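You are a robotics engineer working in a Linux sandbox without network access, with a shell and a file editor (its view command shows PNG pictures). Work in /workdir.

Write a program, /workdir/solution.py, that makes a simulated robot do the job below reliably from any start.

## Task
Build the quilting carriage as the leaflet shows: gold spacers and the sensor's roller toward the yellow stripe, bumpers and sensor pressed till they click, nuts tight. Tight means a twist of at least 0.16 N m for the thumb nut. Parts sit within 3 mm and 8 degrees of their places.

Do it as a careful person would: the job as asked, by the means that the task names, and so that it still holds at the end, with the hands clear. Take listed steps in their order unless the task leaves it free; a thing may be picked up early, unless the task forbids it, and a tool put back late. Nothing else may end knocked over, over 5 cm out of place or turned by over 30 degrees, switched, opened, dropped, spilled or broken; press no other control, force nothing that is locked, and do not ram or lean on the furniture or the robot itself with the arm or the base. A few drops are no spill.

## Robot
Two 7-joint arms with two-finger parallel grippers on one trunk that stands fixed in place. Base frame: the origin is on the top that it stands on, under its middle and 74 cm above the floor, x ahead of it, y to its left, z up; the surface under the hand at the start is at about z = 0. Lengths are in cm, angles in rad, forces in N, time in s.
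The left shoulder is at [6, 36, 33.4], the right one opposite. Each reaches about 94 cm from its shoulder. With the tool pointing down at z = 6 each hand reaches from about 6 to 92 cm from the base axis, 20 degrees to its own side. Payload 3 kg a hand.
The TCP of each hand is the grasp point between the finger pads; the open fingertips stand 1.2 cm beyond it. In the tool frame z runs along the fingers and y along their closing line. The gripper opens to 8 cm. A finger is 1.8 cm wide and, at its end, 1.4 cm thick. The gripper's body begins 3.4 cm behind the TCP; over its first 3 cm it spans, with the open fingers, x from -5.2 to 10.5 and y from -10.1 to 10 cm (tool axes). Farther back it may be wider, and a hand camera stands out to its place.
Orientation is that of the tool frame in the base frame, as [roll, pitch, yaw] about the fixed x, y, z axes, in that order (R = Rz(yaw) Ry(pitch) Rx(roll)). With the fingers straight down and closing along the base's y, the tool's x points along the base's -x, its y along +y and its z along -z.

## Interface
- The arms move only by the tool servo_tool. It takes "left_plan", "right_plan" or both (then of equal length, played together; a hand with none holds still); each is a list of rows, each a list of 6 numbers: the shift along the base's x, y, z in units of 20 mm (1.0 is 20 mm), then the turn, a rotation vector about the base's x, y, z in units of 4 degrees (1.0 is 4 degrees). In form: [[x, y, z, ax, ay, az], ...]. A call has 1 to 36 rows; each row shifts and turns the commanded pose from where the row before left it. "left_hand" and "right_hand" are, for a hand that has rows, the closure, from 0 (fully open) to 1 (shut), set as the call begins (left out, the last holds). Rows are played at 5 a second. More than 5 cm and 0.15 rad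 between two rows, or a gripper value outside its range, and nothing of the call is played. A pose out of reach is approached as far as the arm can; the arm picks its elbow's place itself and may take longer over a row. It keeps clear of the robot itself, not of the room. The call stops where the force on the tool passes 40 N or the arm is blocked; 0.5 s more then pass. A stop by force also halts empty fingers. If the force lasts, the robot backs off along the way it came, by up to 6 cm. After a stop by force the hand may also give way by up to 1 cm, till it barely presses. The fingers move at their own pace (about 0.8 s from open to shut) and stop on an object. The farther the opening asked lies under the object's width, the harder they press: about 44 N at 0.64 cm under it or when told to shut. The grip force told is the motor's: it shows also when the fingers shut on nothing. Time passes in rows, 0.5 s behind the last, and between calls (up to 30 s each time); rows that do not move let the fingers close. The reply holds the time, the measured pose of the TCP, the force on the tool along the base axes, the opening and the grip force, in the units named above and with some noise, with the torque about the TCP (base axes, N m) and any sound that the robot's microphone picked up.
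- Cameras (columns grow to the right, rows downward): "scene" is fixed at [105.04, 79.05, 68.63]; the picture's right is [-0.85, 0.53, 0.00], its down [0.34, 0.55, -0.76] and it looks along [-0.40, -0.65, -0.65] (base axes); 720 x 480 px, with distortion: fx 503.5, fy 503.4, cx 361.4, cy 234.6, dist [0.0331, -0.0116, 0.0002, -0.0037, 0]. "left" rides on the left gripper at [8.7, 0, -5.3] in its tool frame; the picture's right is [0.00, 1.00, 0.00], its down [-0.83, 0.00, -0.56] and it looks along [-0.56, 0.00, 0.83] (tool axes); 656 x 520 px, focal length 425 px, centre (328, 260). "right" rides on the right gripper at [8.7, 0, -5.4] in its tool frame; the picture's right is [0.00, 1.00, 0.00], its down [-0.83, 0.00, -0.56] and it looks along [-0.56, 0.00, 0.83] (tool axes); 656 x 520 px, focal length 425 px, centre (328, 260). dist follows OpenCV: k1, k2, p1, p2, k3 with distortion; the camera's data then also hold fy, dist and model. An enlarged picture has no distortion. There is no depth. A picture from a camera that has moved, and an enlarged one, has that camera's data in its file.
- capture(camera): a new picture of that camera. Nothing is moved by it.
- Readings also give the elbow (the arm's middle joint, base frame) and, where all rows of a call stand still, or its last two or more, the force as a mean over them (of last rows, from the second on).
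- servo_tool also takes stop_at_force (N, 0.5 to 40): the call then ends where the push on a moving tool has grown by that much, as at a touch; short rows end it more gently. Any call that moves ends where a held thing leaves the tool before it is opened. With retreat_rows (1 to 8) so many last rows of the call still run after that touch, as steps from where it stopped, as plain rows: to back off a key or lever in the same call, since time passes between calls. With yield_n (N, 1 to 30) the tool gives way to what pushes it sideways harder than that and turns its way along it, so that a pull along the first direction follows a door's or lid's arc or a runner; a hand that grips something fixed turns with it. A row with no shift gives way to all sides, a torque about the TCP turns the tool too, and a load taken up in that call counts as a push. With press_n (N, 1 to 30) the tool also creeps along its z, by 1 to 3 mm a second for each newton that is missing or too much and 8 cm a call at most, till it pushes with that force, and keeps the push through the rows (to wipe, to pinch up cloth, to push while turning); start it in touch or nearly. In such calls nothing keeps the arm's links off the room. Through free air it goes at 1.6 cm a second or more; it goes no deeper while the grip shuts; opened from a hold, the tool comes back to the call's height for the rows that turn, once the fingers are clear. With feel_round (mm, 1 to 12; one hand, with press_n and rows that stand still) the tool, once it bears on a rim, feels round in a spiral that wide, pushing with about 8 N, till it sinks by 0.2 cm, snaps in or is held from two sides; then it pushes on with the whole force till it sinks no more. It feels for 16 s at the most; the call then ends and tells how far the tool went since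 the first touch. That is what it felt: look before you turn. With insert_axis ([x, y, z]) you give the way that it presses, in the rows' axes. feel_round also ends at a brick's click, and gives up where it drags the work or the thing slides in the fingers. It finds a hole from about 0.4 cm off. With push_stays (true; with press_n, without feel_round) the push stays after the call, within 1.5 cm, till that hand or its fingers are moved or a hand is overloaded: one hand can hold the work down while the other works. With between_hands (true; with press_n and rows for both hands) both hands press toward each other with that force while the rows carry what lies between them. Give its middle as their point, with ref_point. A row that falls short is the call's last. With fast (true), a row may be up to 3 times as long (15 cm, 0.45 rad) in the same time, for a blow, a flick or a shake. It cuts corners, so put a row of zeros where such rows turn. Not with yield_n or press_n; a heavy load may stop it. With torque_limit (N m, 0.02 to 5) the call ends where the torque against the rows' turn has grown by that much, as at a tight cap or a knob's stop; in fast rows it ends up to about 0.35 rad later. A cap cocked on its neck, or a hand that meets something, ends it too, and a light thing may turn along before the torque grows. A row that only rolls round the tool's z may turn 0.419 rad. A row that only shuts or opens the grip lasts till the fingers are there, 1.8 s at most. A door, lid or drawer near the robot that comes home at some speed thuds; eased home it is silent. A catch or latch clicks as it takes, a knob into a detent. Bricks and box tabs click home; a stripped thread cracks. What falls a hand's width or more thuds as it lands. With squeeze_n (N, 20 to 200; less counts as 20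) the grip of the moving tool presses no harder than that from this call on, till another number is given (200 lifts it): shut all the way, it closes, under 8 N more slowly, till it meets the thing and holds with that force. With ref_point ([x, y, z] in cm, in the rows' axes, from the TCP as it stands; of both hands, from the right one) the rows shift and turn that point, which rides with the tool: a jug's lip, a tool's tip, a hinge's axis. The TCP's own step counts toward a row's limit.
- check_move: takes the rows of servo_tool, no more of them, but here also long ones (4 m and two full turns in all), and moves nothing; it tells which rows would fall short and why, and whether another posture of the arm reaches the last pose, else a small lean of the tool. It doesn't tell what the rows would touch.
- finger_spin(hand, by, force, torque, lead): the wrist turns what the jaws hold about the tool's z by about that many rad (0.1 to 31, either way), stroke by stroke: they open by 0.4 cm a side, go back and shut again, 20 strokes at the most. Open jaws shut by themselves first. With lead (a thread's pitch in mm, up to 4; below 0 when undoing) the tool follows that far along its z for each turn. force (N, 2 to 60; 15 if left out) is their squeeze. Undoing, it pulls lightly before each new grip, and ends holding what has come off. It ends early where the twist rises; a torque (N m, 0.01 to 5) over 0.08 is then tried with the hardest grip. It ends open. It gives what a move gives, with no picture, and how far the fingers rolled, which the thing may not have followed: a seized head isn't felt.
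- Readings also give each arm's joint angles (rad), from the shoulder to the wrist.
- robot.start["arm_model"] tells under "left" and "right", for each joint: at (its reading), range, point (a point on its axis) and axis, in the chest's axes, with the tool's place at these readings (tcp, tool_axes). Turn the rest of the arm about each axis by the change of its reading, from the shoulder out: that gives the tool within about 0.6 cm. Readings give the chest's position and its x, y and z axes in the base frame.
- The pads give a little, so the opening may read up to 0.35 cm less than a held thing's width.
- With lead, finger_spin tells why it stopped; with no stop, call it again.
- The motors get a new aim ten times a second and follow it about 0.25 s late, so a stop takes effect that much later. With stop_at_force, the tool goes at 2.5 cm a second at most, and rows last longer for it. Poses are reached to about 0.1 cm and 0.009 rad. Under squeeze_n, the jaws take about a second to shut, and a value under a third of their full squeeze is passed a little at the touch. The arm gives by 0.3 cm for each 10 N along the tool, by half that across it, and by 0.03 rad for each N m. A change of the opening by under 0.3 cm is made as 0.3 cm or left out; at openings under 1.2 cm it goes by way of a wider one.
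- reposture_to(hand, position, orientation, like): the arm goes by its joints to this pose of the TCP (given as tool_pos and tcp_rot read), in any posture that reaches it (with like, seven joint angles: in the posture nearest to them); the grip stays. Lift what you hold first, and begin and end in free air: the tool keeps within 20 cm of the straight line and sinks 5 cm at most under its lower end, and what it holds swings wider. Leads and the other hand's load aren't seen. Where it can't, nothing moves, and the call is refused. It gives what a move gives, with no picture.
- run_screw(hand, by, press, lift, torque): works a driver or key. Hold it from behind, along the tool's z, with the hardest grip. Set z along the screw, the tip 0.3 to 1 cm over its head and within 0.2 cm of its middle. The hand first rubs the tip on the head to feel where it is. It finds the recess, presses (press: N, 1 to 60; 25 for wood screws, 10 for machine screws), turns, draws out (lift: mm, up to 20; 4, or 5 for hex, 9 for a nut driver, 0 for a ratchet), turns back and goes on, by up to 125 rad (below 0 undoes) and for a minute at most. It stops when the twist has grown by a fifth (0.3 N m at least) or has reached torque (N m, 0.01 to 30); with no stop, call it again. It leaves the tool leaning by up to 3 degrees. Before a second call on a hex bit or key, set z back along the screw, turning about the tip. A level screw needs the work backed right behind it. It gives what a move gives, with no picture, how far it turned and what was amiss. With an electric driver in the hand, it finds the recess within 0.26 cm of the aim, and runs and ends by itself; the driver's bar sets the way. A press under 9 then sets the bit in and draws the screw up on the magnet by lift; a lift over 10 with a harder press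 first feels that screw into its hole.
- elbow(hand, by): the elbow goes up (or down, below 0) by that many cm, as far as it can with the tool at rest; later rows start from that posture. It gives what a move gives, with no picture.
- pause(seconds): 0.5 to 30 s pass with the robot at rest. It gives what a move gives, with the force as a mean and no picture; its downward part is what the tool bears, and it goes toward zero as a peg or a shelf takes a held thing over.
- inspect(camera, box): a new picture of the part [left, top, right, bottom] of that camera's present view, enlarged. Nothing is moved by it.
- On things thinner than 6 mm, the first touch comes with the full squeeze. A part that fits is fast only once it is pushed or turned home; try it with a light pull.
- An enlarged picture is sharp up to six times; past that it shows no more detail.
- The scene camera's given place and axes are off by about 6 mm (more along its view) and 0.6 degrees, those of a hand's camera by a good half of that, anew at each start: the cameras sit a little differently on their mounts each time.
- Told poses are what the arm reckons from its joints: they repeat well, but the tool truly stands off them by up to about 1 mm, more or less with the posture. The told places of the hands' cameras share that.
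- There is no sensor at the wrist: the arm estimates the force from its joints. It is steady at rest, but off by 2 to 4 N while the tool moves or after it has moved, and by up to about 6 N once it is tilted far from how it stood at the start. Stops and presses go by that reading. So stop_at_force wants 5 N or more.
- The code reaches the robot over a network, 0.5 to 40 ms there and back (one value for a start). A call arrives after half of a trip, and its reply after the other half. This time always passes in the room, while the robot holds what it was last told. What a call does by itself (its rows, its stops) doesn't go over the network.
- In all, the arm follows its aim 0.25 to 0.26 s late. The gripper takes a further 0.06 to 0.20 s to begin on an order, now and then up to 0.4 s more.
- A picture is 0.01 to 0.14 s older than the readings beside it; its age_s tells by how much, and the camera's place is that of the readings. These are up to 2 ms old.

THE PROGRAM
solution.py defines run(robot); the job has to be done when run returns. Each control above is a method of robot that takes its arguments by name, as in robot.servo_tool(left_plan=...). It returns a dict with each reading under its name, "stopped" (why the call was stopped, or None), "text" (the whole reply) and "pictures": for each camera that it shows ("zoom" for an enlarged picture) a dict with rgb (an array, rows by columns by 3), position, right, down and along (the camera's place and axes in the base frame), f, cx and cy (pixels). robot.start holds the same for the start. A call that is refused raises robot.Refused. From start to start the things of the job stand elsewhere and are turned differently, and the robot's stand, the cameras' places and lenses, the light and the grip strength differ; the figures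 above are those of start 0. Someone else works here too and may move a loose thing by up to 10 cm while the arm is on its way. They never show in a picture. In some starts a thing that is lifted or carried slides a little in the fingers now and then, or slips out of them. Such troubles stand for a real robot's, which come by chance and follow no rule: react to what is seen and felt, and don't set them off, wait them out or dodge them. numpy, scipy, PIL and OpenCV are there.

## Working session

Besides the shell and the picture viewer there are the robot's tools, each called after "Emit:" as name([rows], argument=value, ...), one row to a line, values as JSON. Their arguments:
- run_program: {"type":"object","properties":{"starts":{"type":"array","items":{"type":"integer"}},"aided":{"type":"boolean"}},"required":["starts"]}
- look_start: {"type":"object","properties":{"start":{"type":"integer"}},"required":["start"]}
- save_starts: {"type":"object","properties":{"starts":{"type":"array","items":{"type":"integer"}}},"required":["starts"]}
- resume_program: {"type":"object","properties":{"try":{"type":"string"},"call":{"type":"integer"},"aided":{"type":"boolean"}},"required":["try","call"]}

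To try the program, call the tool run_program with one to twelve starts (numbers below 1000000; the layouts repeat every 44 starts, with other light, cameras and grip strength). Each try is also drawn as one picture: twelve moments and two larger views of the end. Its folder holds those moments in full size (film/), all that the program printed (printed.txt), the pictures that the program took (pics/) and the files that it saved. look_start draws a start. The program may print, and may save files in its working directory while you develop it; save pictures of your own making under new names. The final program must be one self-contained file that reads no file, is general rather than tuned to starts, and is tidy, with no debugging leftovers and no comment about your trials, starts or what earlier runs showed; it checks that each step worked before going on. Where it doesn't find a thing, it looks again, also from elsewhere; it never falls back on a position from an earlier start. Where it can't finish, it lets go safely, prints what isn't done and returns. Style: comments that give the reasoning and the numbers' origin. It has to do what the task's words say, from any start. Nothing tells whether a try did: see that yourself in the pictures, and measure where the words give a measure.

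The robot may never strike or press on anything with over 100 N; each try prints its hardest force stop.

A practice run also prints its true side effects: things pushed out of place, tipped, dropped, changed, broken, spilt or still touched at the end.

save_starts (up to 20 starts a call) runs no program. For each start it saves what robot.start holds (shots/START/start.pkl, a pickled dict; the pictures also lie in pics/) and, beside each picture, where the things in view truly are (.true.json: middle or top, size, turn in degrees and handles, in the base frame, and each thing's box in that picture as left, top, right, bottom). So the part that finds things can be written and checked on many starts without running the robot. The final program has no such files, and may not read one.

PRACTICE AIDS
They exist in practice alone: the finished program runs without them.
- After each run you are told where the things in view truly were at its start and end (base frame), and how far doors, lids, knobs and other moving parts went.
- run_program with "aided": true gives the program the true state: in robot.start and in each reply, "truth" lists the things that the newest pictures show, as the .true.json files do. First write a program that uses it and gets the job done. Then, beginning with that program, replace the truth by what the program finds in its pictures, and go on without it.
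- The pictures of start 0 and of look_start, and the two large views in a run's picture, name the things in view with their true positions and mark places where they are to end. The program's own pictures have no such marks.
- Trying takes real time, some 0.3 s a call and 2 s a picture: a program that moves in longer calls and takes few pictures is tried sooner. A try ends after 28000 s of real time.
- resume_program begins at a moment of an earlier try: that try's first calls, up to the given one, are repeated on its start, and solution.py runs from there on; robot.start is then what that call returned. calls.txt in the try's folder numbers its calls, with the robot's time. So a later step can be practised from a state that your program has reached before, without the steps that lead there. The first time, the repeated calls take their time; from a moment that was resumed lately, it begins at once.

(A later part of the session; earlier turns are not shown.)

```bash
cd /workdir && cat src/k_build.py src/l_job.py
```

```text
# ---------------------------------------------------------------- getting about and looking round

def fit_plate(view, shape, guess, loosely=False):
    """The plate's pose from one wide picture, or None; `loosely` while the camera's own pose is in doubt."""
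    play = (1, 1, 0.6, 1, 1, 2) if loosely else (1, 1, 0.05, 0.05, 0.05, 2)
    edges = EdgeSearch(view, guess.p, 2.0)
    guesses = [pose for pose in (guess, spot_plate([view])) if pose is not None]
    starts = [edges.slide(shape, rough @ Pose(z * UP, turn_z(turn))) for rough in guesses
              for z in ((-0.6, 0, 0.6) if loosely else (0,)) for turn in (-3, -1.5, 0, 1.5, 3)]
    starts = [pose for _, pose in sorted(starts, key=lambda item: -item[0])[:5]]
    support, pose = best_fit(view, shape, starts, play, reaches=(0.4, 0.4, 0.3, 0.3, 0.2, 0.15, 0.1, 0.08))
    log("plate", round(support, 2), pose.p, round(pose.yaw, 2))
    return pose if support > (0.65 if loosely else 0.5) else None


def solve_mount(sightings):
    """The camera's correction and the plate's pose that make (told camera, plate, doubt) sightings agree."""
    def plate(x):
        return Pose(x[6:9], spin([x[10], x[11], 0]) @ turn_z(x[9]))

    def misses(x):
        out = [x[:3] / 0.35, x[3:6] / 0.006, x[8:9] / 0.1, x[10:] / 0.003]    # the stated play of mounts and arms
        for told, seen, doubt in sightings:
            miss = plate(x).inverse() @ told @ Pose(x[:3], spin(x[3:6])) @ told.inverse() @ seen
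            out += [miss.p / doubt, Rotation.from_matrix(miss.R).as_rotvec() / 0.002]
        return np.concatenate(out)

    x = least_squares(misses, np.r_[np.zeros(6), sightings[0][1].p, sightings[0][1].yaw, 0, 0], x_scale="jac").x
    x = least_squares(misses, x, x_scale="jac", loss="soft_l1").x
    log("calib", x.round(3), np.abs(misses(x)[9:]).max().round(2), len(sightings))
    if np.abs(misses(x)[9:]).max() > 10:
        raise Trouble("the plate did not stay put while a camera was calibrated")
    return Pose(x[:3], spin(x[3:6])), Pose(x[6:9], turn_z(x[9]))


class Rig:
    """The two arms at the table. One works at a time while the other waits at its side."""

    def __init__(self, robot):
        self.robot = robot
        self.arms = [Arm(robot, "left"), Arm(robot, "right")]
        self.world = None
        self.grip = None    # on what is being carried
        self.plate_moved = False
        self.tours = 0
        self.failures = []    # the places where fetching a part went wrong
        self.searched = None  # the kind for which the plate has been searched since the last survey

    def park(self, arm):
        """Takes a hand aside and unwinds its arm. With no straight way there, it rises and goes by its joints."""
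        if not arm.parked:
            aside = Stance(arm.shoulder * [1, 1, 0] + [33, 22 * arm.sign, 34], 20 * arm.sign)
            path = self.world.route(arm, aside)
            rises = ([arm.stance.at_height(z)] for z in (36, 30, 24))
            arm.move(path or next(filter(arm.can_follow, rises), [arm.stance]))
            if (not path or abs(arm.joints[2]) > 0.4) and not arm.reposture(aside) and not path:
                raise Trouble(f"the {arm.side} hand cannot be taken aside")
            arm.parked = True

    def go(self, arm, goal, opening=None, down=0.0):
        """Takes a hand to a stance, if there is a way there that leaves room for going on `down`."""
        for other in self.arms:
            if other is not arm:
                self.park(other)
        path = self.world.route(arm, goal, [self.grip.part] if self.grip else [], down)
        if path is not None:
            arm.move(path, opening)
            if arm.sag > 4:
                arm.lift_elbow()
        return path is not None

    def face(self, point, distance, leans=(10, 25, -10, 45, -25), unlike=(), apart=18):
        """Aims a hand camera at a point, with the least moving and `apart` degrees off the views `unlike`."""
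        for arm in self.arms:
            # Long travel winds up the third joint, and that swings the elbow down toward the leaflet.
            if abs(arm.joints[2]) > 1.0:
                self.park(arm)
        options, posts = [], self.world.posts()
        for arm, yaw, (rank, lean) in itertools.product(self.arms, range(0, 360, 20), enumerate(leans)):
            # The fingers hide the picture's foot, so the point is put a little above its middle.
            stance = Stance.placing(CAMERA_AT + distance * (CAMERA_LOOKS + [0.1, 0, 0.07]), point, yaw, lean)
            stance.yaw = arm.unwound(stance.p, yaw)
            eye = stance.pose(CAMERA_AT)
            new_side = all(angle_between(eye - point, view.camera.p - point) > apart for view in unlike)
            if new_side and arm.slack(stance) > 0.5 and self.world.hand_room(arm, stance, posts) > 1.5:
                cost = abs(stance.yaw - arm.stance.yaw) / 6 + flat_distance(stance.p, arm.stance.p) / 3 + 20 * rank
                cost += 12 * arm.parked + 4 * max(0, 4 - arm.slack(stance)) + 120 * self.world.screened(point, eye)
                options.append((cost, len(options), arm, stance))
        refusals = dict.fromkeys(self.arms, 0)
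        for _, _, arm, stance in sorted(options):
            if refusals[arm] < 4 and self.go(arm, stance):
                return arm
            refusals[arm] += 1
        raise Trouble("no hand camera gets a view of the place")

    def find_plate(self):
        """Finds the plate in the start's pictures, else in new ones from higher up."""
        plate = spot_plate([View(picture) for picture in self.robot.start["pictures"].values()])
        for out in (0, 10, -8):
            if plate is not None:
                break
            views = [View(self.robot.capture(camera="scene")["pictures"]["scene"])]
            for arm in self.arms:
                arm.move([arm.stance.at_height(38), Stance([42 + out, 8 + 24 * arm.sign, 42], -20 * arm.sign, 10)])
                views.append(arm.look())
            plate = spot_plate(views)
        if plate is None:
            raise Trouble("the carriage plate is not to be seen")
        self.world = World(plate)

    def check_plate(self):
        """Measures the plate anew, for it is not fixed."""
        world, views = self.world, []
        shape = plate_shape([(*world.plate.pose.local([x, y, 0])[:2], r, top) for x, y, r, top in world.fitted_posts()])
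        for distance in (28, 28, 38):
            views.append(self.face(world.on_plate((0, 0), 2), distance, unlike=views).look())
            pose = fit_plate(views[-1], shape, world.plate.pose)
            if pose is not None:
                self.plate_moved = False
                return world.move_plate(Pose(pose.p * [1, 1, 0], turn_z(pose.yaw)))
        raise Trouble("the carriage plate is not to be seen")

    def calibrate(self, arm):
        """Finds how the camera truly sits on the hand.

        The hand turns over the plate about its own axis. That moves the last joint alone, so the
        arm's errors stay the same; two leaning views, in which they do not, tell the camera's height.
        """
        over, views, sightings = self.world.on_plate((0, 0), 17), [], []
        for turn, lean in ((-130, 0), (-45, 0), (45, 0), (130, 0), (130, 22), (130, -18)):
            stance = Stance(over, arm.middle_yaw(over) - turn * arm.sign, lean)
            if self.go(arm, stance.shifted(0.3 * lean * heading(stance.yaw))):
                views.append(arm.look())
                guess = sightings[-1][1] if sightings else self.world.plate.pose
                pose = fit_plate(views[-1], plate_shape(), guess, loosely=True)
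                if pose is not None:
                    sightings.append((views[-1].told, pose, 0.06 if lean else 0.015))
                    self.world.plate.pose = Pose(pose.p * [1, 1, 0], turn_z(pose.yaw))
        if len(sightings) < 4:
            raise Trouble(f"too few views of the plate to calibrate the {arm.side} camera")
        arm.correction, plate = solve_mount(sightings)
        arm.mat = np.median([view.mat for view in views], 0)
        # The plate lies on z = 0, so the height found for it is the arm's own error.
        arm.bias = arm.bias - plate.p[2] * UP
        arm.read(arm.reply)
        arm.take_stock()
        self.world.plate.pose = Pose(plate.p * [1, 1, 0], plate.R)

    def view_of(self, point):
        """A wide picture round a point, about 13 px to the cm, in a list; empty if no camera gets there."""
        try:
            return [self.face(point, 33, leans=(22, 8, -10, 40, -25)).look()]
        except Trouble as trouble:
            print(f"one place was left out of the tour: {trouble}")
            return []

    def tour(self):
        """Eight pictures spread over the working area; each tour looks from other places."""
        offset = ((0, 0), (3, 8), (-4, -7))[self.tours % 3]
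        self.tours += 1
        stops = [(x, y) for k, y in enumerate((42, 15, -12, -39)) for x in ((-11, 10) if k % 2 else (10, -11))]
        return [view for stop in stops for view in self.view_of(self.world.on_plate(np.add(stop, offset), 0))]

    def fill_gaps(self, views):
        """Adds pictures of the largest patches of the working area that the views show badly or not at all."""
        world = self.world
        points = world.plate.pose([[x, y, 1] for x in range(-28, 25, 2) for y in range(-54, 53, 2)])
        points, known = points[(world.leaflet_room(points) > 1) & (points[:, 0] > 0)], 0
        for _ in range(6):
            for view in views[known:]:
                hidden = view.sample(view.silhouette(world.leaflet_sheet()), view.project(points)[None])[0] > 0
                far = np.linalg.norm(points - view.camera.p, axis=1) > 55    # under 8 px to the cm
                points = points[~view.shows(points, border=25) | hidden | far]
                if len(points) < 6:
                    return
            near, known = np.linalg.norm(points[:, None] - points, axis=2) < 10, len(views)
            patch = near[near.sum(1).argmax()]
            if patch.sum() < 6:
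                return
            log("gap", points[patch].mean(0), patch.sum(), len(points))
            views += self.view_of(points[patch].mean(0))
            if patch.all():
                return
            points = points[~patch]

    def survey(self):
        """Looks over the table and lists what is on it."""
        world, views = self.world, self.tour()
        world.leaflet = find_leaflet(views, world)
        self.fill_gaps(views)
        world.boards = [find_board(views, world, HOLDER, HOLDER_HALF, HOLDER_TOP, 1),
                        find_board(views, world, TRAY, TRAY_HALF, TRAY_TOP, -1)]
        world.chart = table_chart(world, 2)
        world.bare, world.cloth = bare_mat(views, world.chart), cloth_map(views, world.chart)
        world.parts, world.bumps, self.searched = find_parts(views, world), [], None
        log("survey", [(part.kind.name[:4], round(float(part.score), 2), part.pose.p[:2].round().tolist()) for part in world.parts if part.score > 0.3])


# ---------------------------------------------------------------- handling the parts

CLEAR_SIGN = 0.5    # in the survey most parts score 0.6 and more, lettering and glints up to 0.45


class Blocked(Trouble):
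    """There is no room for the fingers."""


class Handler(Rig):
    """Measures loose parts, picks them up and lays them down."""

    def close_look(self, arm, part, views, reach):
        """Adds a close picture of a part to `views` and locates the part in them: (score, pose)."""
        near = part.pose.p
        views.append(arm.look(near, part.kind.radius + reach + 0.5))
        score, pose = locate(views, part.kind, near, self.world, reach, part.pose if part.located else None)
        log("look", part.kind.name, round(score, 2), pose.p, round(pose.tilt), len(views))
        show(views[-1], [(part.kind.shape, pose)], "look")
        return score, pose

    def examine(self, part):
        """Measures a part, and its close neighbours, since the fingers must pass between them. Tells if it is there."""
        views = []
        # A clear sighting scores 1.1 to 1.5 and bare ground under 0.6. Steel on its rim needs a second side.
        for needed in (1.05, 0.8, 0.75):
            arm = self.face(part.pose.p, 19, unlike=views)
            score, pose = self.close_look(arm, part, views, 1.6)
            if score > needed or (score < 0.45 and len(views) > 1):
                break
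        if score <= needed:
            self.world.parts.remove(part)
            return False
        part.pose, part.located, part.doubtful, part.score = pose, True, False, score
        self.world.add(part)
        for other in self.neighbours(part):
            if not other.located:
                score, found = self.close_look(arm, other, [], 1.6)
                if score > 1.0:
                    other.pose, other.located = found, True
        return True

    def neighbours(self, part):
        """The loose parts that leave less than a finger's thickness and its play beside a part, the nearest first."""
        gaps = {other: flat_distance(other.pose.p, part.pose.p) - other.kind.radius - part.kind.radius
                for other in self.world.parts if other is not part and not other.doubtful}
        return sorted((other for other in gaps if gaps[other] < 2.6), key=gaps.get)

    def get_over(self, part, slot):
        """Brings an open hand over a part by the best plan that the arm can follow. Gives that plan."""
        refusals = {}
        for grip, landing in plans(self.world, part, slot, self.arms):
            refused, new = refusals.setdefault((grip.arm, landing is None, grip.rough), []), grip.stance
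            if len(refused) < 5 and all(abs(old.yaw - new.yaw) > 40 or old.lean != new.lean for old in refused):
                log("plan", grip.arm.side, grip.stance.p, round(grip.stance.yaw), grip.stance.lean, round(grip.opening, 1), round(grip.room, 2), "ROUGH" * grip.rough, landing and (landing.stance.p, round(landing.stance.yaw), landing.stance.lean, round(grip.tilt(landing.stance.lean)), landing.hole), round(time.time() - T0))
                arrived = self.go(grip.arm, grip.stance.shifted(5 * UP), grip.opening, down=5)
                if arrived and grip.arm.can_follow([grip.stance]):
                    return grip, landing
                refused.append(new)
        raise Blocked(f"the fingers cannot get at a {part.kind.name}")

    def take(self, part, slot):
        """Picks a part up, with a last look from just above it. Gives the landing planned for it, if any."""
        views = []
        for _ in range(4):
            grip, landing = self.get_over(part, slot)
            arm, before = grip.arm, part.pose
            score, pose = self.close_look(arm, part, views, 0.6)
            # Steel on its rim mirrors the ground, and a stack may block the view; then the first measure stands.
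            if score > 0.9:
                part.pose = pose
            elif score < 0.6 and self.world.screened(before.p, views[-1].camera.p) < 0.2 \
< truncated lines 271-395 >
....set_down(self.take(other, None))
            except Blocked:
                continue
        raise Blocked(f"the fingers cannot get at a {part.kind.name}")

    def search_plate(self, kind):
        """Looks closely on and round the fitted wheels and the sensor, where the survey may miss a fallen part."""
        world, found = self.world, []
        for base in [part for part in world.fitted if part.kind in (SENSOR, WHEEL)]:
            top = base.pose.p + (base.kind.above + 0.5) * UP
            view = self.face(top, 20).look(top, 5.5)
            strays = find_strays(view, kind, world)
            log("top", base.pose.p, [(round(p.score, 2), world.plate.pose.local(p.pose.p).round(1).tolist(), round(p.pose.tilt)) for p in strays], round(time.time() - T0))
            show(view, [(kind.shape, p.pose) for p in strays], "top")
            found += strays
        for part in sorted(found, key=lambda part: part.score):    # the clearest sighting of a part stands
            world.add(part)
        for part in found:
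            if part in world.parts:
                self.examine(part)
        self.searched = kind

    def choose(self, slot):
        """Finds and measures the handiest part for a slot, after looking for any that may have fallen in the way."""
        world, kind = self.world, slot.kind

        def cost(part):
            way = flat_distance(part.pose.p, slot.pose(world).p)
            if way < 2 * kind.radius and not part.doubtful:    # it would bar the slot to all the others
                return -1.0
            return self.failures_near(part) + 1.5 * part.doubtful + 2 * max(0, 0.6 - part.score) \
                - 0.5 * part.located + way / 60

        def candidates():
            return [part for part in world.parts if part.kind is kind]

        if all(part.doubtful for part in candidates()):
            self.survey()
        if sum(part.score > CLEAR_SIGN for part in candidates()) < world.loose(kind) and self.searched is not kind:
            self.search_plate(kind)
        for part in sorted(candidates(), key=cost):
            if self.examine(part):
                return part
            self.failures.append(part.pose.p)
            if part.score > CLEAR_SIGN and not part.doubtful and world.plate.outside(part.pose.p) > 0:
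                raise Missing(f"a {kind.name} has been moved")
        raise Missing(f"no {kind.name} is to be seen")

    def failures_near(self, part):
        return sum(flat_distance(point, part.pose.p) < 2 for point in self.failures)

    def fetch(self, slot):
        """Gets a part into the fingers, level and ready for its slot; it is laid down anew as often as that takes."""
        part = self.choose(slot)
        try:
            for _ in range(7):
                try:
                    landing = self.take(part, slot)
                except Blocked:
                    self.make_room(part)
                else:
                    if landing is None:
                        return
                    self.set_down(landing)
                if not self.examine(part):
                    raise Missing(f"a {slot.kind.name} is not where it was left")
            raise Trouble(f"a {slot.kind.name} would not lie level")
        except Trouble:
            self.failures.append(part.pose.p)
            raise


# ---------------------------------------------------------------- building

THREAD = 37.0    # rad from where a nut takes to where it seats: 0.73 cm
TORQUE = 0.28    # N m: the task's 0.16 and the 0.1 that the wrist's reading may be off; the fingers slip from 0.3


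class Job(Handler):
    def __init__(self, robot):
        super().__init__(robot)
        self.todo = leaflet_order()
        self.placed = None    # the grip by which a part was brought to the slot in work, till it has been checked there

    def bring_over(self, slot, mark):
        """Carries the held part to over a slot's mark. Gives the stance in which it is to be seated."""
        grip, kind = self.grip, slot.kind
        # The camera looks under the part at about 45 degrees, so that hovers a good radius over the mark.
        hover = 2.5 if kind is SENSOR else max(2.0, kind.radius + 0.8)
        try:
            for stance in mounting_stances(self.world, grip, slot)[::4]:
                over = Stance.placing(grip.held(-kind.below * UP), mark.p + hover * UP, stance.yaw)
                if self.go(grip.arm, over, down=over.p[2] - stance.p[2]):
                    return stance
        finally:    # a part that slips out over its stud may fall onto it
            self.placed = grip if slot.on_stud and flat_distance(grip.arm.pose.p, mark.p) < 2 else None
        raise Trouble(f"there is no way to the place of the {slot}")

    def mount(self, slot):
        """Fits the held part and lets go of it."""
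        grip, arm, kind, world = self.grip, self.grip.arm, slot.kind, self.world
        mark = world.plate.pose @ Pose([*slot.at, slot.entry])
        stance = self.bring_over(slot, mark)
        point = self.sight(slot.mark, mark)
        if grip.tilt() > (4 if kind is NUT else 12):
            raise Trouble(f"a {kind.name} has turned in the fingers")
        lean = -grip.pitch() if grip.tilt() > 3 and kind is not NUT else 0
        yaw = stance.yaw + (wrap(mark.yaw - (arm.pose @ grip.held).yaw) if kind is SENSOR else 0)
        entry = Stance.placing(grip.held(-kind.below * UP), point, yaw, lean)
        seated = entry.shifted((slot.seat - slot.entry + kind.shoulder - kind.below) * UP)
        arm.sounds = ""
        arm.approach(entry, (1.0, 0.55, 0.25))
        if kind is NUT:
            self.start_nut(entry)
            return self.screw_down(arm, np.r_[point[:2], seated.p[2]], THREAD)
        # Chamfers pull the part in from 1.5 mm off, which takes about 10 N against the arm's give.
        arm.feel(entry.shifted(-min(0.9, entry.p[2] - seated.p[2] - 0.25) * UP), 12, step=0.15)
        entered = self.feel_round(entry.p[2] - 0.3)
        if not slot.on_stud:    # its catch may be what holds it up; the click will tell
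            self.press_home(seated)
        elif entered:
            arm.feel(arm.stance.at_height(release_height(grip, slot)))
        else:
            raise Trouble(f"a {kind.name} did not go onto its stud")
        self.placed = grip
        self.let_go(slot.pose(world))

    def feel_round(self, height):
        """Feels round with a part that stands on a rim and so keeps the hand over `height`. Tells if it went in."""
        arm = self.grip.arm
        if arm.pose.p[2] > height:
            arm.play([arm.aim] * 3, press_n=8, feel_round=4)
            log("ROUND", short(arm.reply)[0], arm.pose.p[2] - height)
            arm.take_stock()
        return arm.pose.p[2] <= height

    def start_nut(self, entry):
        """Sets the held nut on its stud's chamfer, where it stays by itself."""
        arm = self.grip.arm
        if not arm.feel(entry.shifted(-0.8 * UP), step=0.15) or arm.pose.p[2] > entry.p[2] + 0.3:
            raise Missing("a thumb nut did not come to rest on its stud")
        log("nut touch", arm.pose.p - entry.p)
        if not self.feel_round(entry.p[2] - NUT_START / 3):
            raise Trouble("a thumb nut did not go onto its stud")
        self.grip, arm.holding = None, False
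        arm.move([arm.stance.at_height(arm.pose.p[2] - 0.06)])    # 2 N of the arm's give, for the thread to take

    def press_home(self, seated):
        """Presses till the catch snaps. The arm gives 0.3 cm for each 10 N, so the aim lies under the seat."""
        arm = self.grip.arm
        for force in (30, 38):
            arm.feel(arm.stance.at_height(seated.p[2] - 1.9), force, step=0.15)
            if "snap" in arm.sounds or "click" in arm.sounds:
                break
        else:
            raise Trouble(f"the {self.grip.part.kind.name} did not click")
        if not arm.reply["stopped"]:
            arm.move([arm.stance.at_height(arm.pose.p[2] + 0.1)])

    def screw_down(self, arm, seat, way):
        """Runs the held nut down about `way` rad, till the TCP is at `seat`, then tightens it and lifts off."""
        turned = 0.0
        while turned < THREAD + 35:
            # Weak fingers slip on the ribs at about TORQUE. Once they have had a good try at that, less will do.
            rolled, tight = arm.spin(10.0, TORQUE if turned < way + 10 else 0.8 * TORQUE)
            turned += max(rolled, 2.0)
            if arm.gap < NUT.width - 0.4:
                raise Missing("the fingers lost a thumb nut")
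            if tight and turned > way - 4:    # any earlier, it has only caught on something
                log("TIGHT", turned)
                return arm.lift_off(NUT.width + 0.9)
            # The hand wanders by up to 1 mm a stroke; it would drag the loose plate along or climb off the nut.
            height = max(0, way - turned) * PITCH / (2 * np.pi)
            arm.move([Stance(seat + height * UP, arm.stance.yaw)], NUT.width + 0.9)
        raise Trouble("a thumb nut does not get tight")

    def come_back(self, slot):
        """Returns to a part that was left on its stud when something went wrong, to bring it down from there."""
        self.check_plate()
        arm, seat = self.placed.arm, slot.pose(self.world).p + DEPTHS[slot.kind] * UP
        for turn in (45, 0, 90, -45):
            stance = Stance(seat + 0.4 * UP, arm.middle_yaw(seat) + turn * arm.sign)
            if self.go(arm, stance.shifted(5 * UP), slot.kind.width + 1.4, down=5):
                break
        else:
            raise Trouble(f"there is no way to the place of the {slot}")
        if slot.kind is NUT:
            if not arm.feel(stance):
                arm.set_fingers(NUT.width - 0.8)
            if abs(arm.gap - NUT.width) > 0.4:
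                self.placed = None
                raise Missing("a thumb nut has come off its stud")
            self.screw_down(arm, seat, 0)
        elif slot.kind is WASHER:    # it may hang askew on the thread; fingers astride the stud tap it down
            arm.set_fingers(1.4)
            arm.feel(stance.at_height(slot.seat + TIP), 10, step=0.25)
            log("TAP", arm.pose.p[2] - TIP)
            arm.move([stance.shifted(5 * UP)])
            arm.set_fingers(slot.kind.width + 1.4)

    def seen_seated(self, slot):
        """The pose in which the part just let go is seen to sit, or None."""
        seated = slot.pose(self.world)
        views = [self.placed.arm.look(seated.p, 3.4)]
        pose = fit_seated(views[0], slot.kind, seated)
        if not slot.on_stud or (pose and on_axis(views[0], slot, pose, seated)):
            return pose
        # A glint may hide the stud's tip. But views from far apart agree only on a part that is at the right height.
        earlier = []
        for _ in range(2):
            if pose and flat_distance(pose.p, seated.p) < 0.8:    # beside its stud it would be 1.4 cm off
                earlier.append(pose)
            try:
                views.append(self.face(seated.p, 19, (-10, 5, -25), unlike=views, apart=45).look(seated.p, 3.4))
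            except Trouble:
                break
            pose = fit_seated(views[-1], slot.kind, seated)
            if pose and any(flat_distance(pose.p, other.p) < 0.25 for other in earlier):
                return pose
        return None

    def check_seat(self, slot):
        """Looks whether the part just let go sits in its place, and whether the plate has moved."""
        world, part, seated = self.world, self.placed.part, slot.pose(self.world)
        pose = self.seen_seated(slot)
        if pose is None and slot.on_stud:    # what has clicked sits
            # A nut may be on its thread, so it must not be pulled. Anything else counts as loose again.
            self.placed = self.placed if slot.kind is NUT else None
            raise Missing(f"the {slot} does not sit right")
        part.pose, self.placed = seated, None
        world.parts = [other for other in world.parts if other is not part]
        world.fitted.append(part)
        self.plate_moved = slot.kind is NUT or pose is None or flat_distance(pose.p, seated.p) > 0.35

    def recover(self, trouble):
        """Gets the hands empty and clear after a step went wrong, and looks round again if things have moved."""
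        if self.grip is not None and not self.grip.arm.holding:
            self.grip = None
        for arm in self.arms:
            if arm.pose.p[2] < 8.5:
                if not arm.holding:
                    arm.set_fingers(max(arm.opening, min(arm.gap + 1, FULL_GAP)))
                arm.move([arm.stance.at_height(9)], shift=1)
        if self.grip is not None:
            self.placed = None
            self.put_away()
        if isinstance(trouble, Missing) and self.placed is None:
            self.check_plate()
            self.survey()
        elif isinstance(trouble, Blocked):    # an arm that is wound up needs more room
            for arm in self.arms:
                self.park(arm)

    def insist(self, step, tries):
        """Does a step, recovering from what goes wrong in it or in the recovery itself. Tells whether it was done."""
        trouble = None
        for _ in range(tries):
            try:
                if trouble is not None:
                    self.recover(trouble)
                step()
                return True
            except (Trouble, self.robot.Refused, ValueError, cv2.error) as new:    # the last two: a fit has run wild
                log("TROUBLE", new)
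                print(f"trouble: {new}")
                trouble = new
        return False

    def fit(self, slot):
        log("=====", slot, max(arm.reply["time_s"] for arm in self.arms), round(time.time() - T0))
        if self.placed is None:
            if self.plate_moved:
                self.check_plate()
            self.fetch(slot)
            self.mount(slot)
        else:
            self.come_back(slot)
        self.check_seat(slot)

    def withdraw(self):
        """Leaves the hands empty and clear of the work."""
        self.recover(None)
        for arm in self.arms if self.world else ():
            self.park(arm)

    def build(self):
        """Works through the leaflet as far as it gets; each step needs the one before it."""
        left, right = self.arms
        preparations = (self.find_plate, lambda: self.calibrate(right), lambda: self.calibrate(left), self.survey)
        if all(self.insist(step, 3) for step in preparations):
            while self.todo and self.insist(lambda: self.fit(self.todo[0]), 10):
                print(f"fitted: {self.todo.pop(0)}")


def run(robot):
    job = Job(robot)
    try:
        job.build()
    finally:
        if not job.insist(job.withdraw, 3):
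            print("the hands could not be taken clear")
        log("GIVEUP" if job.todo else "DONE", round(time.time() - T0))
        print("not done: " + "; ".join(map(str, job.todo)) if job.todo else "the carriage is built")
```

```bash
cd /workdir && cat src/e_arm.py src/g_survey.py; cat t14.py; ls runs/042_start301 | head -30; ls runs/042_start301/pics | head -80
```

```text
# ---------------------------------------------------------------- the arms

CAMERA_AT = np.array([8.7, 0, -5.3])         # the hand camera in the tool frame
CAMERA_LOOKS = np.array([-0.562, 0, 0.827])
TIP = 1.3                                    # the fingertips touch down this far beyond the TCP
FULL_GAP = 8.0


class Trouble(Exception):
    """A step went wrong in a way that looking again and trying anew may mend."""


class Missing(Trouble):
    """A thing is not where it was believed to be."""


class Stance:
    """A tool pose with the closing line level.

    At yaw 0 the camera is on the robot's side of the hand and looks ahead. `lean` tips the hand
    about the closing line; above 0 it lifts the camera.
    """

    def __init__(self, p, yaw, lean=0.0):
        self.p, self.yaw, self.lean = np.array(p, float), float(yaw), float(lean)
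        self.R = turn_z(yaw) @ spin([0, np.radians(lean), 0]) @ np.diag([-1.0, 1, -1])

    @property
    def pose(self):
        return Pose(self.p, self.R)

    def shifted(self, by):
        return Stance(self.p + by, self.yaw, self.lean)

    def at_height(self, z):
        return Stance([self.p[0], self.p[1], z], self.yaw, self.lean)

    def toward(self, other, share):
        return Stance(self.p + share * (other.p - self.p), self.yaw + share * (other.yaw - self.yaw),
                      self.lean + share * (other.lean - self.lean))

    @staticmethod
    def placing(in_tool, point, yaw, lean=0.0):
        """The stance that brings a point of the tool frame to a point of the world."""
        return Stance(point - Stance(point, yaw, lean).R @ in_tool, yaw, lean)


def steps_along(stances, shift=3.0, turn=7.0):
    """Cuts a path into steps; the defaults stay under a row's limits of 5 cm and 0.15 rad."""
    steps = []
    for a, b in zip(stances, stances[1:]):
        need = max(np.linalg.norm(b.p - a.p) / shift, np.hypot(b.yaw - a.yaw, b.lean - a.lean) / turn)
        n = int(np.ceil(need - 1e-6))
        steps += [a.toward(b, (k + 1) / n) for k in range(n)]
    return steps


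def rows_through(poses):
    """servo_tool rows (20 mm and 4 degrees a unit) from each pose to the next."""
    return [[*map(float, (b.p - a.p) / 2), *map(float, Rotation.from_matrix(b.R @ a.R.T).as_rotvec(degrees=True) / 4)]
            for a, b in zip(poses, poses[1:])]


class Chain:
    """An arm's seven joints, as arm_model gives them."""

    def __init__(self, model, chest):
        self.at, self.axes = np.array(model["at"]), unit(np.array(model["axis"]))
        self.points = np.add(model["point"], chest)
        self.tool = Pose(np.add(model["tcp"], chest), Rotation.from_matrix(model["tool_axes"]).inv().as_matrix())

    def place(self, joints):
        """At these readings: a point on each joint's axis, those axes, and the tool's pose."""
        moved, points, axes = Pose(), [], []
        for point, axis, angle in zip(self.points, self.axes, joints - self.at):
            points.append(moved(point))
            axes.append(moved.R @ axis)
            R = spin(angle * axis)
            moved = moved @ Pose(point - R @ point, R)
        return np.array(points), np.array(axes), moved @ self.tool

    def toward(self, joints, goal):
        """The readings at a pose one row on. The robot gets there with the least turning of its joints."""
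        for _ in range(3):
            points, axes, tool = self.place(joints)
            rates = np.c_[np.cross(axes, tool.p - points) / 100, axes]    # in m and rad
            miss = np.r_[(goal.p - tool.p) / 100, Rotation.from_matrix(goal.R @ tool.R.T).as_rotvec()]
            joints = joints + rates @ np.linalg.solve(rates.T @ rates + 1e-5 * np.eye(6), miss)
        return joints


class Arm:
    def __init__(self, robot, side):
        self.robot, self.side = robot, side
        self.sign = 1 if side == "left" else -1
        self.chain = Chain(robot.start["arm_model"][side], robot.start["chest position"])
        self.shoulder = self.chain.points[0]
        self.berth = 0.8             # kept between the links and the leaflet, whose place is known to about 0.6 cm
        self.correction = Pose()     # from the camera's told pose to its true one
        self.bias = np.zeros(3)      # from the told position to the true one
        self.read(robot.start)
        self.aim = self.stance = None    # where the next rows start from, and the stance last asked for
        self.take_stock()
        self.wide = robot.start["pictures"].get(side) or robot.capture(camera=side)["pictures"][side]
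        self.mount = self.pose.inverse() @ View(self.wide).told
        self.mat = None              # the mat's colour in this camera, for close pictures that show none of it
        self.opening = self.gap
        self.parked = self.holding = False
        self.sounds = ""             # heard since this was last cleared

    def read(self, reply):
        self.reply = reply
        turned = Rotation.from_euler("xyz", reply[self.side + "_tcp_rot"]).as_matrix()
        self.pose = Pose(reply[self.side + "_tool_pos"] + self.bias, turned)
        self.gap = reply[self.side + "_finger_gap"]
        self.joints, self.elbow = reply[self.side + "_joint angles"], reply[self.side + "_elbow"]

    def middle_yaw(self, p):
        """The yaw in the middle of the last joint's range: 45 degrees inward of the arm."""
        return bearing(p - self.shoulder) - 45 * self.sign

    def unwound(self, p, yaw):
        """The same yaw, as the last joint gets there."""
        return self.middle_yaw(p) + wrap(yaw - self.middle_yaw(p))

    def wrist(self, stance):
        """The wrist's centre: 20.7 cm up the tool and 8.8 cm off its axis (arm_model), toward the shoulder."""
        z = stance.R[:, 2]
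        on_axis = stance.p - 20.7 * z
        back = self.shoulder - on_axis
        return on_axis + 8.8 * unit(back - (back @ z) * z)

    def balls(self, wrist, elbow, left):
        """Centres of the balls that cover the links: from the wrist to the elbow (the fifth) and up the upper arm.

        The last three are the bracket by which the forearm holds the wrist. The arms mirror each
        other, and on both it stands out to the inner side.
        """
        forearm = np.linspace(wrist, elbow, 5)
        bracket = forearm[:3] - self.sign * np.outer([8, 7.5, 4], left)
        return np.vstack([forearm, np.linspace(elbow, self.shoulder, 5)[1:-1], bracket])

    def links(self, stance):
        """The balls at a stance with the elbow on top; the links are 39.3 and 32.7 cm long."""
        wrist = self.wrist(stance)
        span = np.linalg.norm(self.shoulder - wrist)
        back = (self.shoulder - wrist) / span
        cosine = np.clip((39.3 ** 2 + span ** 2 - 32.7 ** 2) / (2 * 39.3 * span), -1, 1)
        elbow = wrist + 39.3 * (cosine * back + np.sqrt(1 - cosine ** 2) * unit(UP - back[2] * back))
        return self.balls(wrist, elbow, unit(np.cross(stance.R[:, 2], back)))

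    def sweep(self, stances):
        """The balls as they truly are now, and as they will be at each step through these stances."""
        postures = [np.array(self.joints)]
        for step in steps_along([self.stance] + stances):
            postures.append(self.chain.toward(postures[-1], step.pose))
        return np.array([self.balls(points[4], points[3], axes[5])
                         for points, axes, _ in map(self.chain.place, postures)])

    @property
    def sag(self):
        """How far the elbow is under the top of its circle, where `links` takes it to be."""
        return self.links(self.stance)[4, 2] - self.elbow[2]

    def lift_elbow(self):
        self.read(self.robot.elbow(hand=self.side, by=float(self.sag)))
        self.aim = self.pose
        log("ELBOW", self.side, self.sag, self.joints)

    def reposture(self, stance):
        """Goes to a stance by the joints, the third and fifth at 0 so that the elbow is on top. Tells if it could."""
        out = np.radians(bearing(stance.p - self.shoulder))
        like = np.array([-self.sign * out, 0.1, 0, 2.0, 0, 1.1, self.sign * (np.radians(stance.yaw) - out)])
        angles = Rotation.from_matrix(stance.R).as_euler("xyz")
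        try:
            self.read(self.robot.reposture_to(hand=self.side, position=(stance.p - self.bias).tolist(),
                                              orientation=angles.tolist(), like=like.tolist()))
        except self.robot.Refused:
            return False
        self.take_stock()
        log("UNWIND", self.side, self.sag, self.joints, self.reply["time_s"])
        return True

    def slack(self, stance):
        """How far (cm) a stance is from the ends of the arm's reach; 10 degrees of the last joint count as 1 cm."""
        stretch = np.linalg.norm(self.wrist(stance) - self.shoulder)    # the links fold from 20 to 71.9 cm
        twist = stance.yaw - self.middle_yaw(stance.p)                  # the joint turns 164 degrees either way
        swing = bearing(stance.p - self.shoulder)                       # from behind its foot the arm finds no way back
        # check_move keeps the hand's axis about 12 cm from its own foot, 20 from the other and 13 from the mast.
        keep_off = min(flat_distance(point, centre) - radius for point in (stance.p, stance.pose(-20 * UP))
                       for centre, radius in ((self.shoulder, 12), (self.shoulder * [1, -1, 1], 20), ((0, 0), 13)))
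        return min(71.0 - stretch, stretch - 21.0, (152 - abs(twist)) / 10, (125 - abs(swing)) / 10, keep_off)

    def can_follow(self, stances):
        """Asks the robot whether the arm gets through these stances from where it is."""
        steps = steps_along([self.stance] + stances, shift=15, turn=45)
        if not steps:
            return True
        try:
            reply = self.robot.check_move(**{self.side + "_plan": rows_through([self.aim] + [s.pose for s in steps])})
        except self.robot.Refused:
            return False
        return "would fall short" not in reply["text"]

    def play(self, poses, opening=None, **options):
        """One servo_tool call through these poses."""
        if opening is not None:
            self.opening, self.holding = opening, False
            options[self.side + "_hand"] = float(np.clip(1 - opening / FULL_GAP, 0, 1))
        self.parked = False
        rows = rows_through([self.aim] + poses)
        self.read(self.robot.servo_tool(**{self.side + "_plan": rows}, **options))
        self.aim = poses[-1]
        self.sounds += str(self.reply.get("heard", ""))
        self.berth += "leant on" in self.reply["text"]    # then it is nearer to things than was reckoned
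        log("  ", self.side[0], len(rows), {k: v for k, v in options.items() if "hand" not in k} or "", self.pose.p.round(2), "miss", (self.pose.p - self.aim.p).round(2), "gap", self.gap, "q3", round(self.joints[2], 1), "sag", round(self.links(Stance(self.pose.p, bearing(self.pose.R[:, 1]) - 90, np.degrees(np.arcsin(-self.pose.axis @ heading(bearing(self.pose.R[:, 1]) - 90)))))[4, 2] - self.elbow[2]), (self.reply["stopped"] or "")[:75], self.reply.get("heard", ""))
        # No part is held at a gap under 0.8 cm.
        if self.holding and (self.gap < 0.8 or "left the tool" in (self.reply["stopped"] or "")):
            self.holding = False
            self.take_stock()
            raise Missing("a part slipped out of the fingers")

    def take_stock(self):
        """Takes the measured pose for the commanded one, after a call that ended where the robot chose."""
        yaw = bearing(self.pose.R[:, 1]) - 90
        lean = np.degrees(np.arcsin(-self.pose.axis @ heading(yaw)))
        self.aim, self.stance = self.pose, Stance(self.pose.p, self.unwound(self.pose.p, yaw), lean)

    def move(self, stances, opening=None, shift=3.0, turn=7.0):
        """Goes through free air. Rows are relative, so each move starts from the measured pose."""
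        steps, second_try = steps_along([self.stance] + stances, shift, turn) + stances[-1:], False
        while steps:
            batch, steps = steps[:36], steps[36:]
            self.play([s.pose for s in batch], opening)
            short = np.linalg.norm(self.pose.p - self.aim.p)
            self.aim, self.stance = self.pose, batch[-1]
            if self.reply["stopped"] or short > 0.5:
                self.take_stock()
                if self.reply["stopped"] or second_try or short > 2.5:
                    raise Trouble(f"the {self.side} arm fell short: {self.reply['stopped'] or 'out of reach'}")
                steps, second_try = steps_along([self.stance, batch[-1]], shift, turn) + steps, True

    def approach(self, goal, heights):
        """Comes down over a stance in stages.

        The joints stick by about 1 mm, on the side that they came from. While they keep turning
        the same way that lag stays the same, and each stage takes out what the last one left.
        """
        for height in heights:
            self.move([goal.shifted(height * UP)], shift=1.2)

    def feel(self, goal, force=6.0, step=0.4):
        """Goes straight to a stance but stops at a touch; short steps touch gently. Tells whether it touched."""
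        start = self.stance
        steps = steps_along([start, goal], max(step, np.linalg.norm(goal.p - start.p) / 35))
        self.play([s.pose for s in steps] + [goal.pose], stop_at_force=force)
        self.stance = goal
        if self.reply["stopped"]:
            self.take_stock()
            self.stance = Stance(self.pose.p, goal.yaw, goal.lean)
        return bool(self.reply["stopped"])

    def set_fingers(self, opening):
        """A row that only works the fingers lasts till they are there."""
        self.play([self.aim], opening)

    def lift_off(self, opening):
        self.set_fingers(opening)
        self.move([self.stance.shifted(1.5 * UP)], shift=0.5)
        self.move([self.stance.shifted(3.5 * UP)])

    def spin(self, by, torque):
        """Turns a nut down its thread by so many rad. Gives how far the fingers went and whether it bore the torque."""
        self.read(self.robot.finger_spin(hand=self.side, by=by, lead=10 * PITCH, torque=torque))
        self.take_stock()
        log("spin", by, torque, self.pose.p, round(self.stance.yaw), self.gap, self.reply["fingers rolled"], self.reply["strokes"], self.reply["stopped"], self.reply["time_s"], round(time.time() - T0))
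        return self.reply["fingers rolled"], "torque asked for" in self.reply["text"]

    def look(self, point=None, half=None):
        """A picture; with a point, enlarged to `half` cm round it."""
        if point is None:
            picture = self.robot.capture(camera=self.side)["pictures"][self.side]
        else:
            wide = self.wide
            size = np.array(wide["rgb"].shape[1::-1], float)
            c = (self.pose @ self.mount).local(point)
            middle = np.array([wide["cx"], wide["cy"]]) + wide["f"] * c[:2] / c[2]
            box = size * np.clip(2 * half * wide["f"] / c[2] / size[1], 1 / 6, 0.95)    # sharp up to six times
            corner = np.clip(middle - box / 2, 0, size - box)
            reply = self.robot.inspect(camera=self.side, box=[int(v) for v in (*corner, *(corner + box))])
            picture = reply["pictures"]["zoom"]
        return View({**picture, "position": picture["position"] + self.bias}, self.correction, self.pose, self.gap,
                    None if point is None else self.mat)


# ---------------------------------------------------------------- finding things in wide pictures

def table_chart(world, per_cm):
    """A chart of the working area, which reaches about 27 cm ahead of the plate and 58 cm to its sides."""
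    corners = world.plate.pose(np.c_[rectangle(-32, 28, -60, 58), np.zeros(4)])
    return Chart(corners.min(0), corners.max(0), per_cm)


def find_board(views, world, shape, half, top, side):
    """The wooden board on one side (+1 or -1) of the plate."""
    chart = table_chart(world, 2)
    maps = material_maps(views, chart, top, ("wood", "mat"))
    patches = [((-half[0], half[0], -half[1], half[1]), "wood", 1)]
    patches += surround(*half, 1.5, "wood", -0.7) + surround(*half, 1.5, "mat", 0.3)
    allowed = side * world.plate.pose.local(chart.points(0))[..., 1] > PLATE_HALF[1]
    score, pose = find_pattern(chart, maps, patches, world.plate.pose.yaw + np.arange(-44, 45, 2), allowed)
    if score < 0.6:
        raise Trouble("a parts board is not to be seen")
    pose = fit_pose(views, shape, pose, (1, 1, 0.01, 0.01, 0.01, 3), reaches=(0.6, 0.5, 0.4, 0.3, 0.2, 0.15, 0.1))
    return Slab(pose, half, top)


def find_leaflet(views, world):
    """The leaflet's lower edge: paper behind it, and mat before it and at both ends."""
    chart = table_chart(world, 2)
    maps = material_maps(views, chart, 0, ("pale", "ground"))
    h = LEAFLET_HALF
    patches = [((-1.2, 0, -h, h), "pale", 1), ((-1.2, 0, -h, h), "ground", -1), ((0, 1.2, -h, h), "ground", 1),
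               ((-1.2, 0, h, h + 3), "ground", 0.15), ((-1.2, 0, -h - 3, -h), "ground", 0.15)]
    behind = world.plate.pose.local(chart.points(0))
    allowed = (behind[..., 0] < -PLATE_HALF[0]) & (np.abs(behind[..., 1]) < 20)
    score, pose = find_pattern(chart, maps, patches, world.plate.pose.yaw + np.arange(-30, 30.1), allowed)
    log("leaflet", round(score, 2), pose.p, round(pose.yaw, 1))
    return pose if score > 1.0 else world.leaflet


def disc(per_cm, outer, inner=-1.0):
    """An averaging kernel over a disc or a ring."""
    n = int(outer * per_cm) + 1
    r = np.hypot(*np.mgrid[-n:n + 1, -n:n + 1]) / per_cm
    kernel = ((r <= outer) & (r > inner)).astype(np.float32)
    return kernel / kernel.sum()


def find_spots(views, world):
    """For each colour, the places where a patch of it has a part's size: (score, point), the best first."""
    chart = table_chart(world, 5)
    radii = {"azure": 1.6, "crimson": 0.95, "gold": 1.0, "steel": 0.95, "white": 2.3, "purple": 1.2}
    levels, scores = (0.7, 1.4, 2.1), {colour: [] for colour in radii}

    def mean(image, *ring):
        return cv2.filter2D(image, -1, disc(chart.per_cm, *ring), borderType=cv2.BORDER_CONSTANT)

    known = world.patch(STRIPE, 0.25) + world.patch(LETTERING, 0.1) + world.leaflet_sheet()
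    known += [part.pose(part.kind.shape.hull * 1.15) for part in world.fitted]
    known += [world.on_plate(at, 0) + box_points((-0.6, 0.6), (-0.6, 0.6), (3.7, STUD_TOP + 0.1), 2) for at in STUDS]
    for view in views:
        view.masked = view.silhouette(known)
    on_plate = world.plate.outside(chart.xy) < 0.1
    free = world.leaflet_room(chart.points(0)) > 0.3
    for z in levels:
        maps = material_maps(views, chart, z, (*radii, "ground"))
        for colour, r in radii.items():
            own = maps[colour] * free
            ground = mean(np.maximum(maps["ground"], on_plate), r + 1.6, r + 0.6)
            score = mean(own, r) - 1.5 * mean(own, r + 1.2, r + 0.5)
            scores[colour].append(score * np.clip(ground / 0.5, 0, 1) * free)
    spots = {}
    for colour, r in radii.items():
        stack = np.array(scores[colour])
        best = stack.max(0)
        peaks = (best >= cv2.dilate(best, (disc(chart.per_cm, 1.5 * r) > 0).astype(np.uint8))) & (best > 0.1)
        found = [(best[i, j], chart.point((i, j), levels[stack[:, i, j].argmax()])) for i, j in np.argwhere(peaks)]
        found.sort(key=lambda spot: -spot[0])
        spots[colour] = [spot for k, spot in enumerate(found)
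                         if all(flat_distance(spot[1], point) > r for _, point in found[:k])]
    return spots


def steel_spots(spots, kind, world):
    """Steel on a peg is a washer. Elsewhere it is rather a round spacer, unless it is the rim of a wheel."""
    wheels, own = [point for score, point in spots["white"] if score > 0.6], []
    for score, point in spots["steel"]:
        on_peg = min(flat_distance(point, peg) for peg in world.pegs()) < 1.2
        if (kind is WASHER or not on_peg) and all(flat_distance(point, wheel) > 2.6 for wheel in wheels):
            own.append((score / 2 if kind is WASHER and world.loose(ROUND) and not on_peg else score, point))
    return sorted(own, key=lambda spot: -spot[0])


def find_parts(views, world):
    """The loose parts: of each kind as many as are not yet fitted, and a few doubtful ones to fall back on."""
    spots, parts = find_spots(views, world), []
    for kind in KINDS:
        own = steel_spots(spots, kind, world) if kind.colour == "steel" else spots[kind.colour]
        wanted = world.loose(kind)
        for rank, (score, point) in enumerate(own[:wanted + 2] if wanted else []):
            parts.append(Part(kind, Pose(point), score, doubtful=rank >= wanted))
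    return parts


def bare_mat(views, chart):
    """How far each place of a chart is from the mat's end, or from where it was not seen. Parts are bridged over."""
    mat = (cv2.blur(material_maps(views, chart, 0, ("mat",))["mat"], (3, 3)) > 0.5).astype(np.uint8)
    mat = cv2.morphologyEx(np.pad(mat, 10), cv2.MORPH_CLOSE, (disc(chart.per_cm, 3.5) > 0).astype(np.uint8))
    return cv2.distanceTransform(mat, cv2.DIST_L2, 3)[10:-10, 10:-10] / chart.per_cm


def cloth_map(views, chart):
    """Where the quilt lies: yellow that is far wider than a spacer or the stripe."""
    yellow = (material_maps(views, chart, 0, ("yellow",))["yellow"] > 0.5).astype(np.uint8)
    kernel = (disc(chart.per_cm, 2.5) > 0).astype(np.uint8)
    return cv2.dilate(cv2.erode(yellow, kernel), kernel, iterations=2)
from t6 import *
import tools; tools.log=lambda *a:None
class FakeRobot:
    class Refused(Exception): pass
    def __init__(s,st): s.start=pickle.load(open(f'shots/{st}/start.pkl','rb'))
def world(st,upto):
    w,items=loadclose(st); d=pickle.load(open(f'runs/012_start{st}/tour.pkl','rb')); T=[V(v) for v in d['views']]
    w.chart=table_chart(w,2); w.bare=bare_mat(T,w.chart); w.cloth=cloth_map(T,w.chart)
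    w.parts=[]; order=leaflet_order()
    w.fitted=[Part(s.kind,s.pose(w),located=True) for s in order[:upto]]
    return w,[Arm(FakeRobot(st),s) for s in ('left','right')],order[upto]
if __name__=='__main__':
    st=sys.argv[1]; upto=int(sys.argv[2]); tilt=float(sys.argv[3])
    w,arms,slot=world(st,upto); kind=slot.kind; R=spin([0,np.radians(tilt),0])
    for xy in eval(sys.argv[4]):
        z=(xy[2] if len(xy)>2 else 1.0)+kind.shape.lowest(R)
        part=Part(kind,w.plate.pose@Pose([xy[0],xy[1],z],R),located=True); w.parts=[part]; t=time.time()
        g,l=next(plans(w,part,slot,arms),(None,None))
        print(xy,'->',g and (g.arm.side,round(g.stance.yaw),g.stance.lean,round(float(g.opening),1),round(float(g.room),2),g.held.p.round(2),g.rough),l and (l.stance.p.round(1),l.stance.lean,round(g.tilt(l.stance.lean))),f'{time.time()-t:.1f}s')
calls.txt
film
film.png
pics
printed.txt
solution.py
000_left.json
000_left.png
000_right.json
000_right.png
000_scene.json
000_scene.png
005_right.json
005_right.png
009_right.json
009_right.png
013_right.json
013_right.png
016_right.json
016_right.png
020_right.json
020_right.png
026_left.json
026_left.png
030_left.json
030_left.png
033_left.json
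033_left.png
038_left.json
038_left.png
042_left.json
042_left.png
045_left.json
045_left.png
049_left.json
049_left.png
053_left.json
053_left.png
056_left.json
056_left.png
059_left.json
059_left.png
063_left.json
063_left.png
066_left.json
066_left.png
072_right.json
072_right.png
076_right.json
076_right.png
079_right.json
079_right.png
085_left.json
085_left.png
089_zoom.json
089_zoom.png
090_zoom.json
090_zoom.png
095_zoom.json
095_zoom.png
106_zoom.json
106_zoom.png
116_zoom.json
116_zoom.png
119_zoom.json
119_zoom.png
124_zoom.json
124_zoom.png
141_zoom.json
141_zoom.png
146_zoom.json
146_zoom.png
157_zoom.json
157_zoom.png
168_zoom.json
168_zoom.png
172_zoom.json
172_zoom.png
182_zoom.json
182_zoom.png
192_zoom.json
192_zoom.png
196_zoom.json
196_zoom.png
200_zoom.json
200_zoom.png
```

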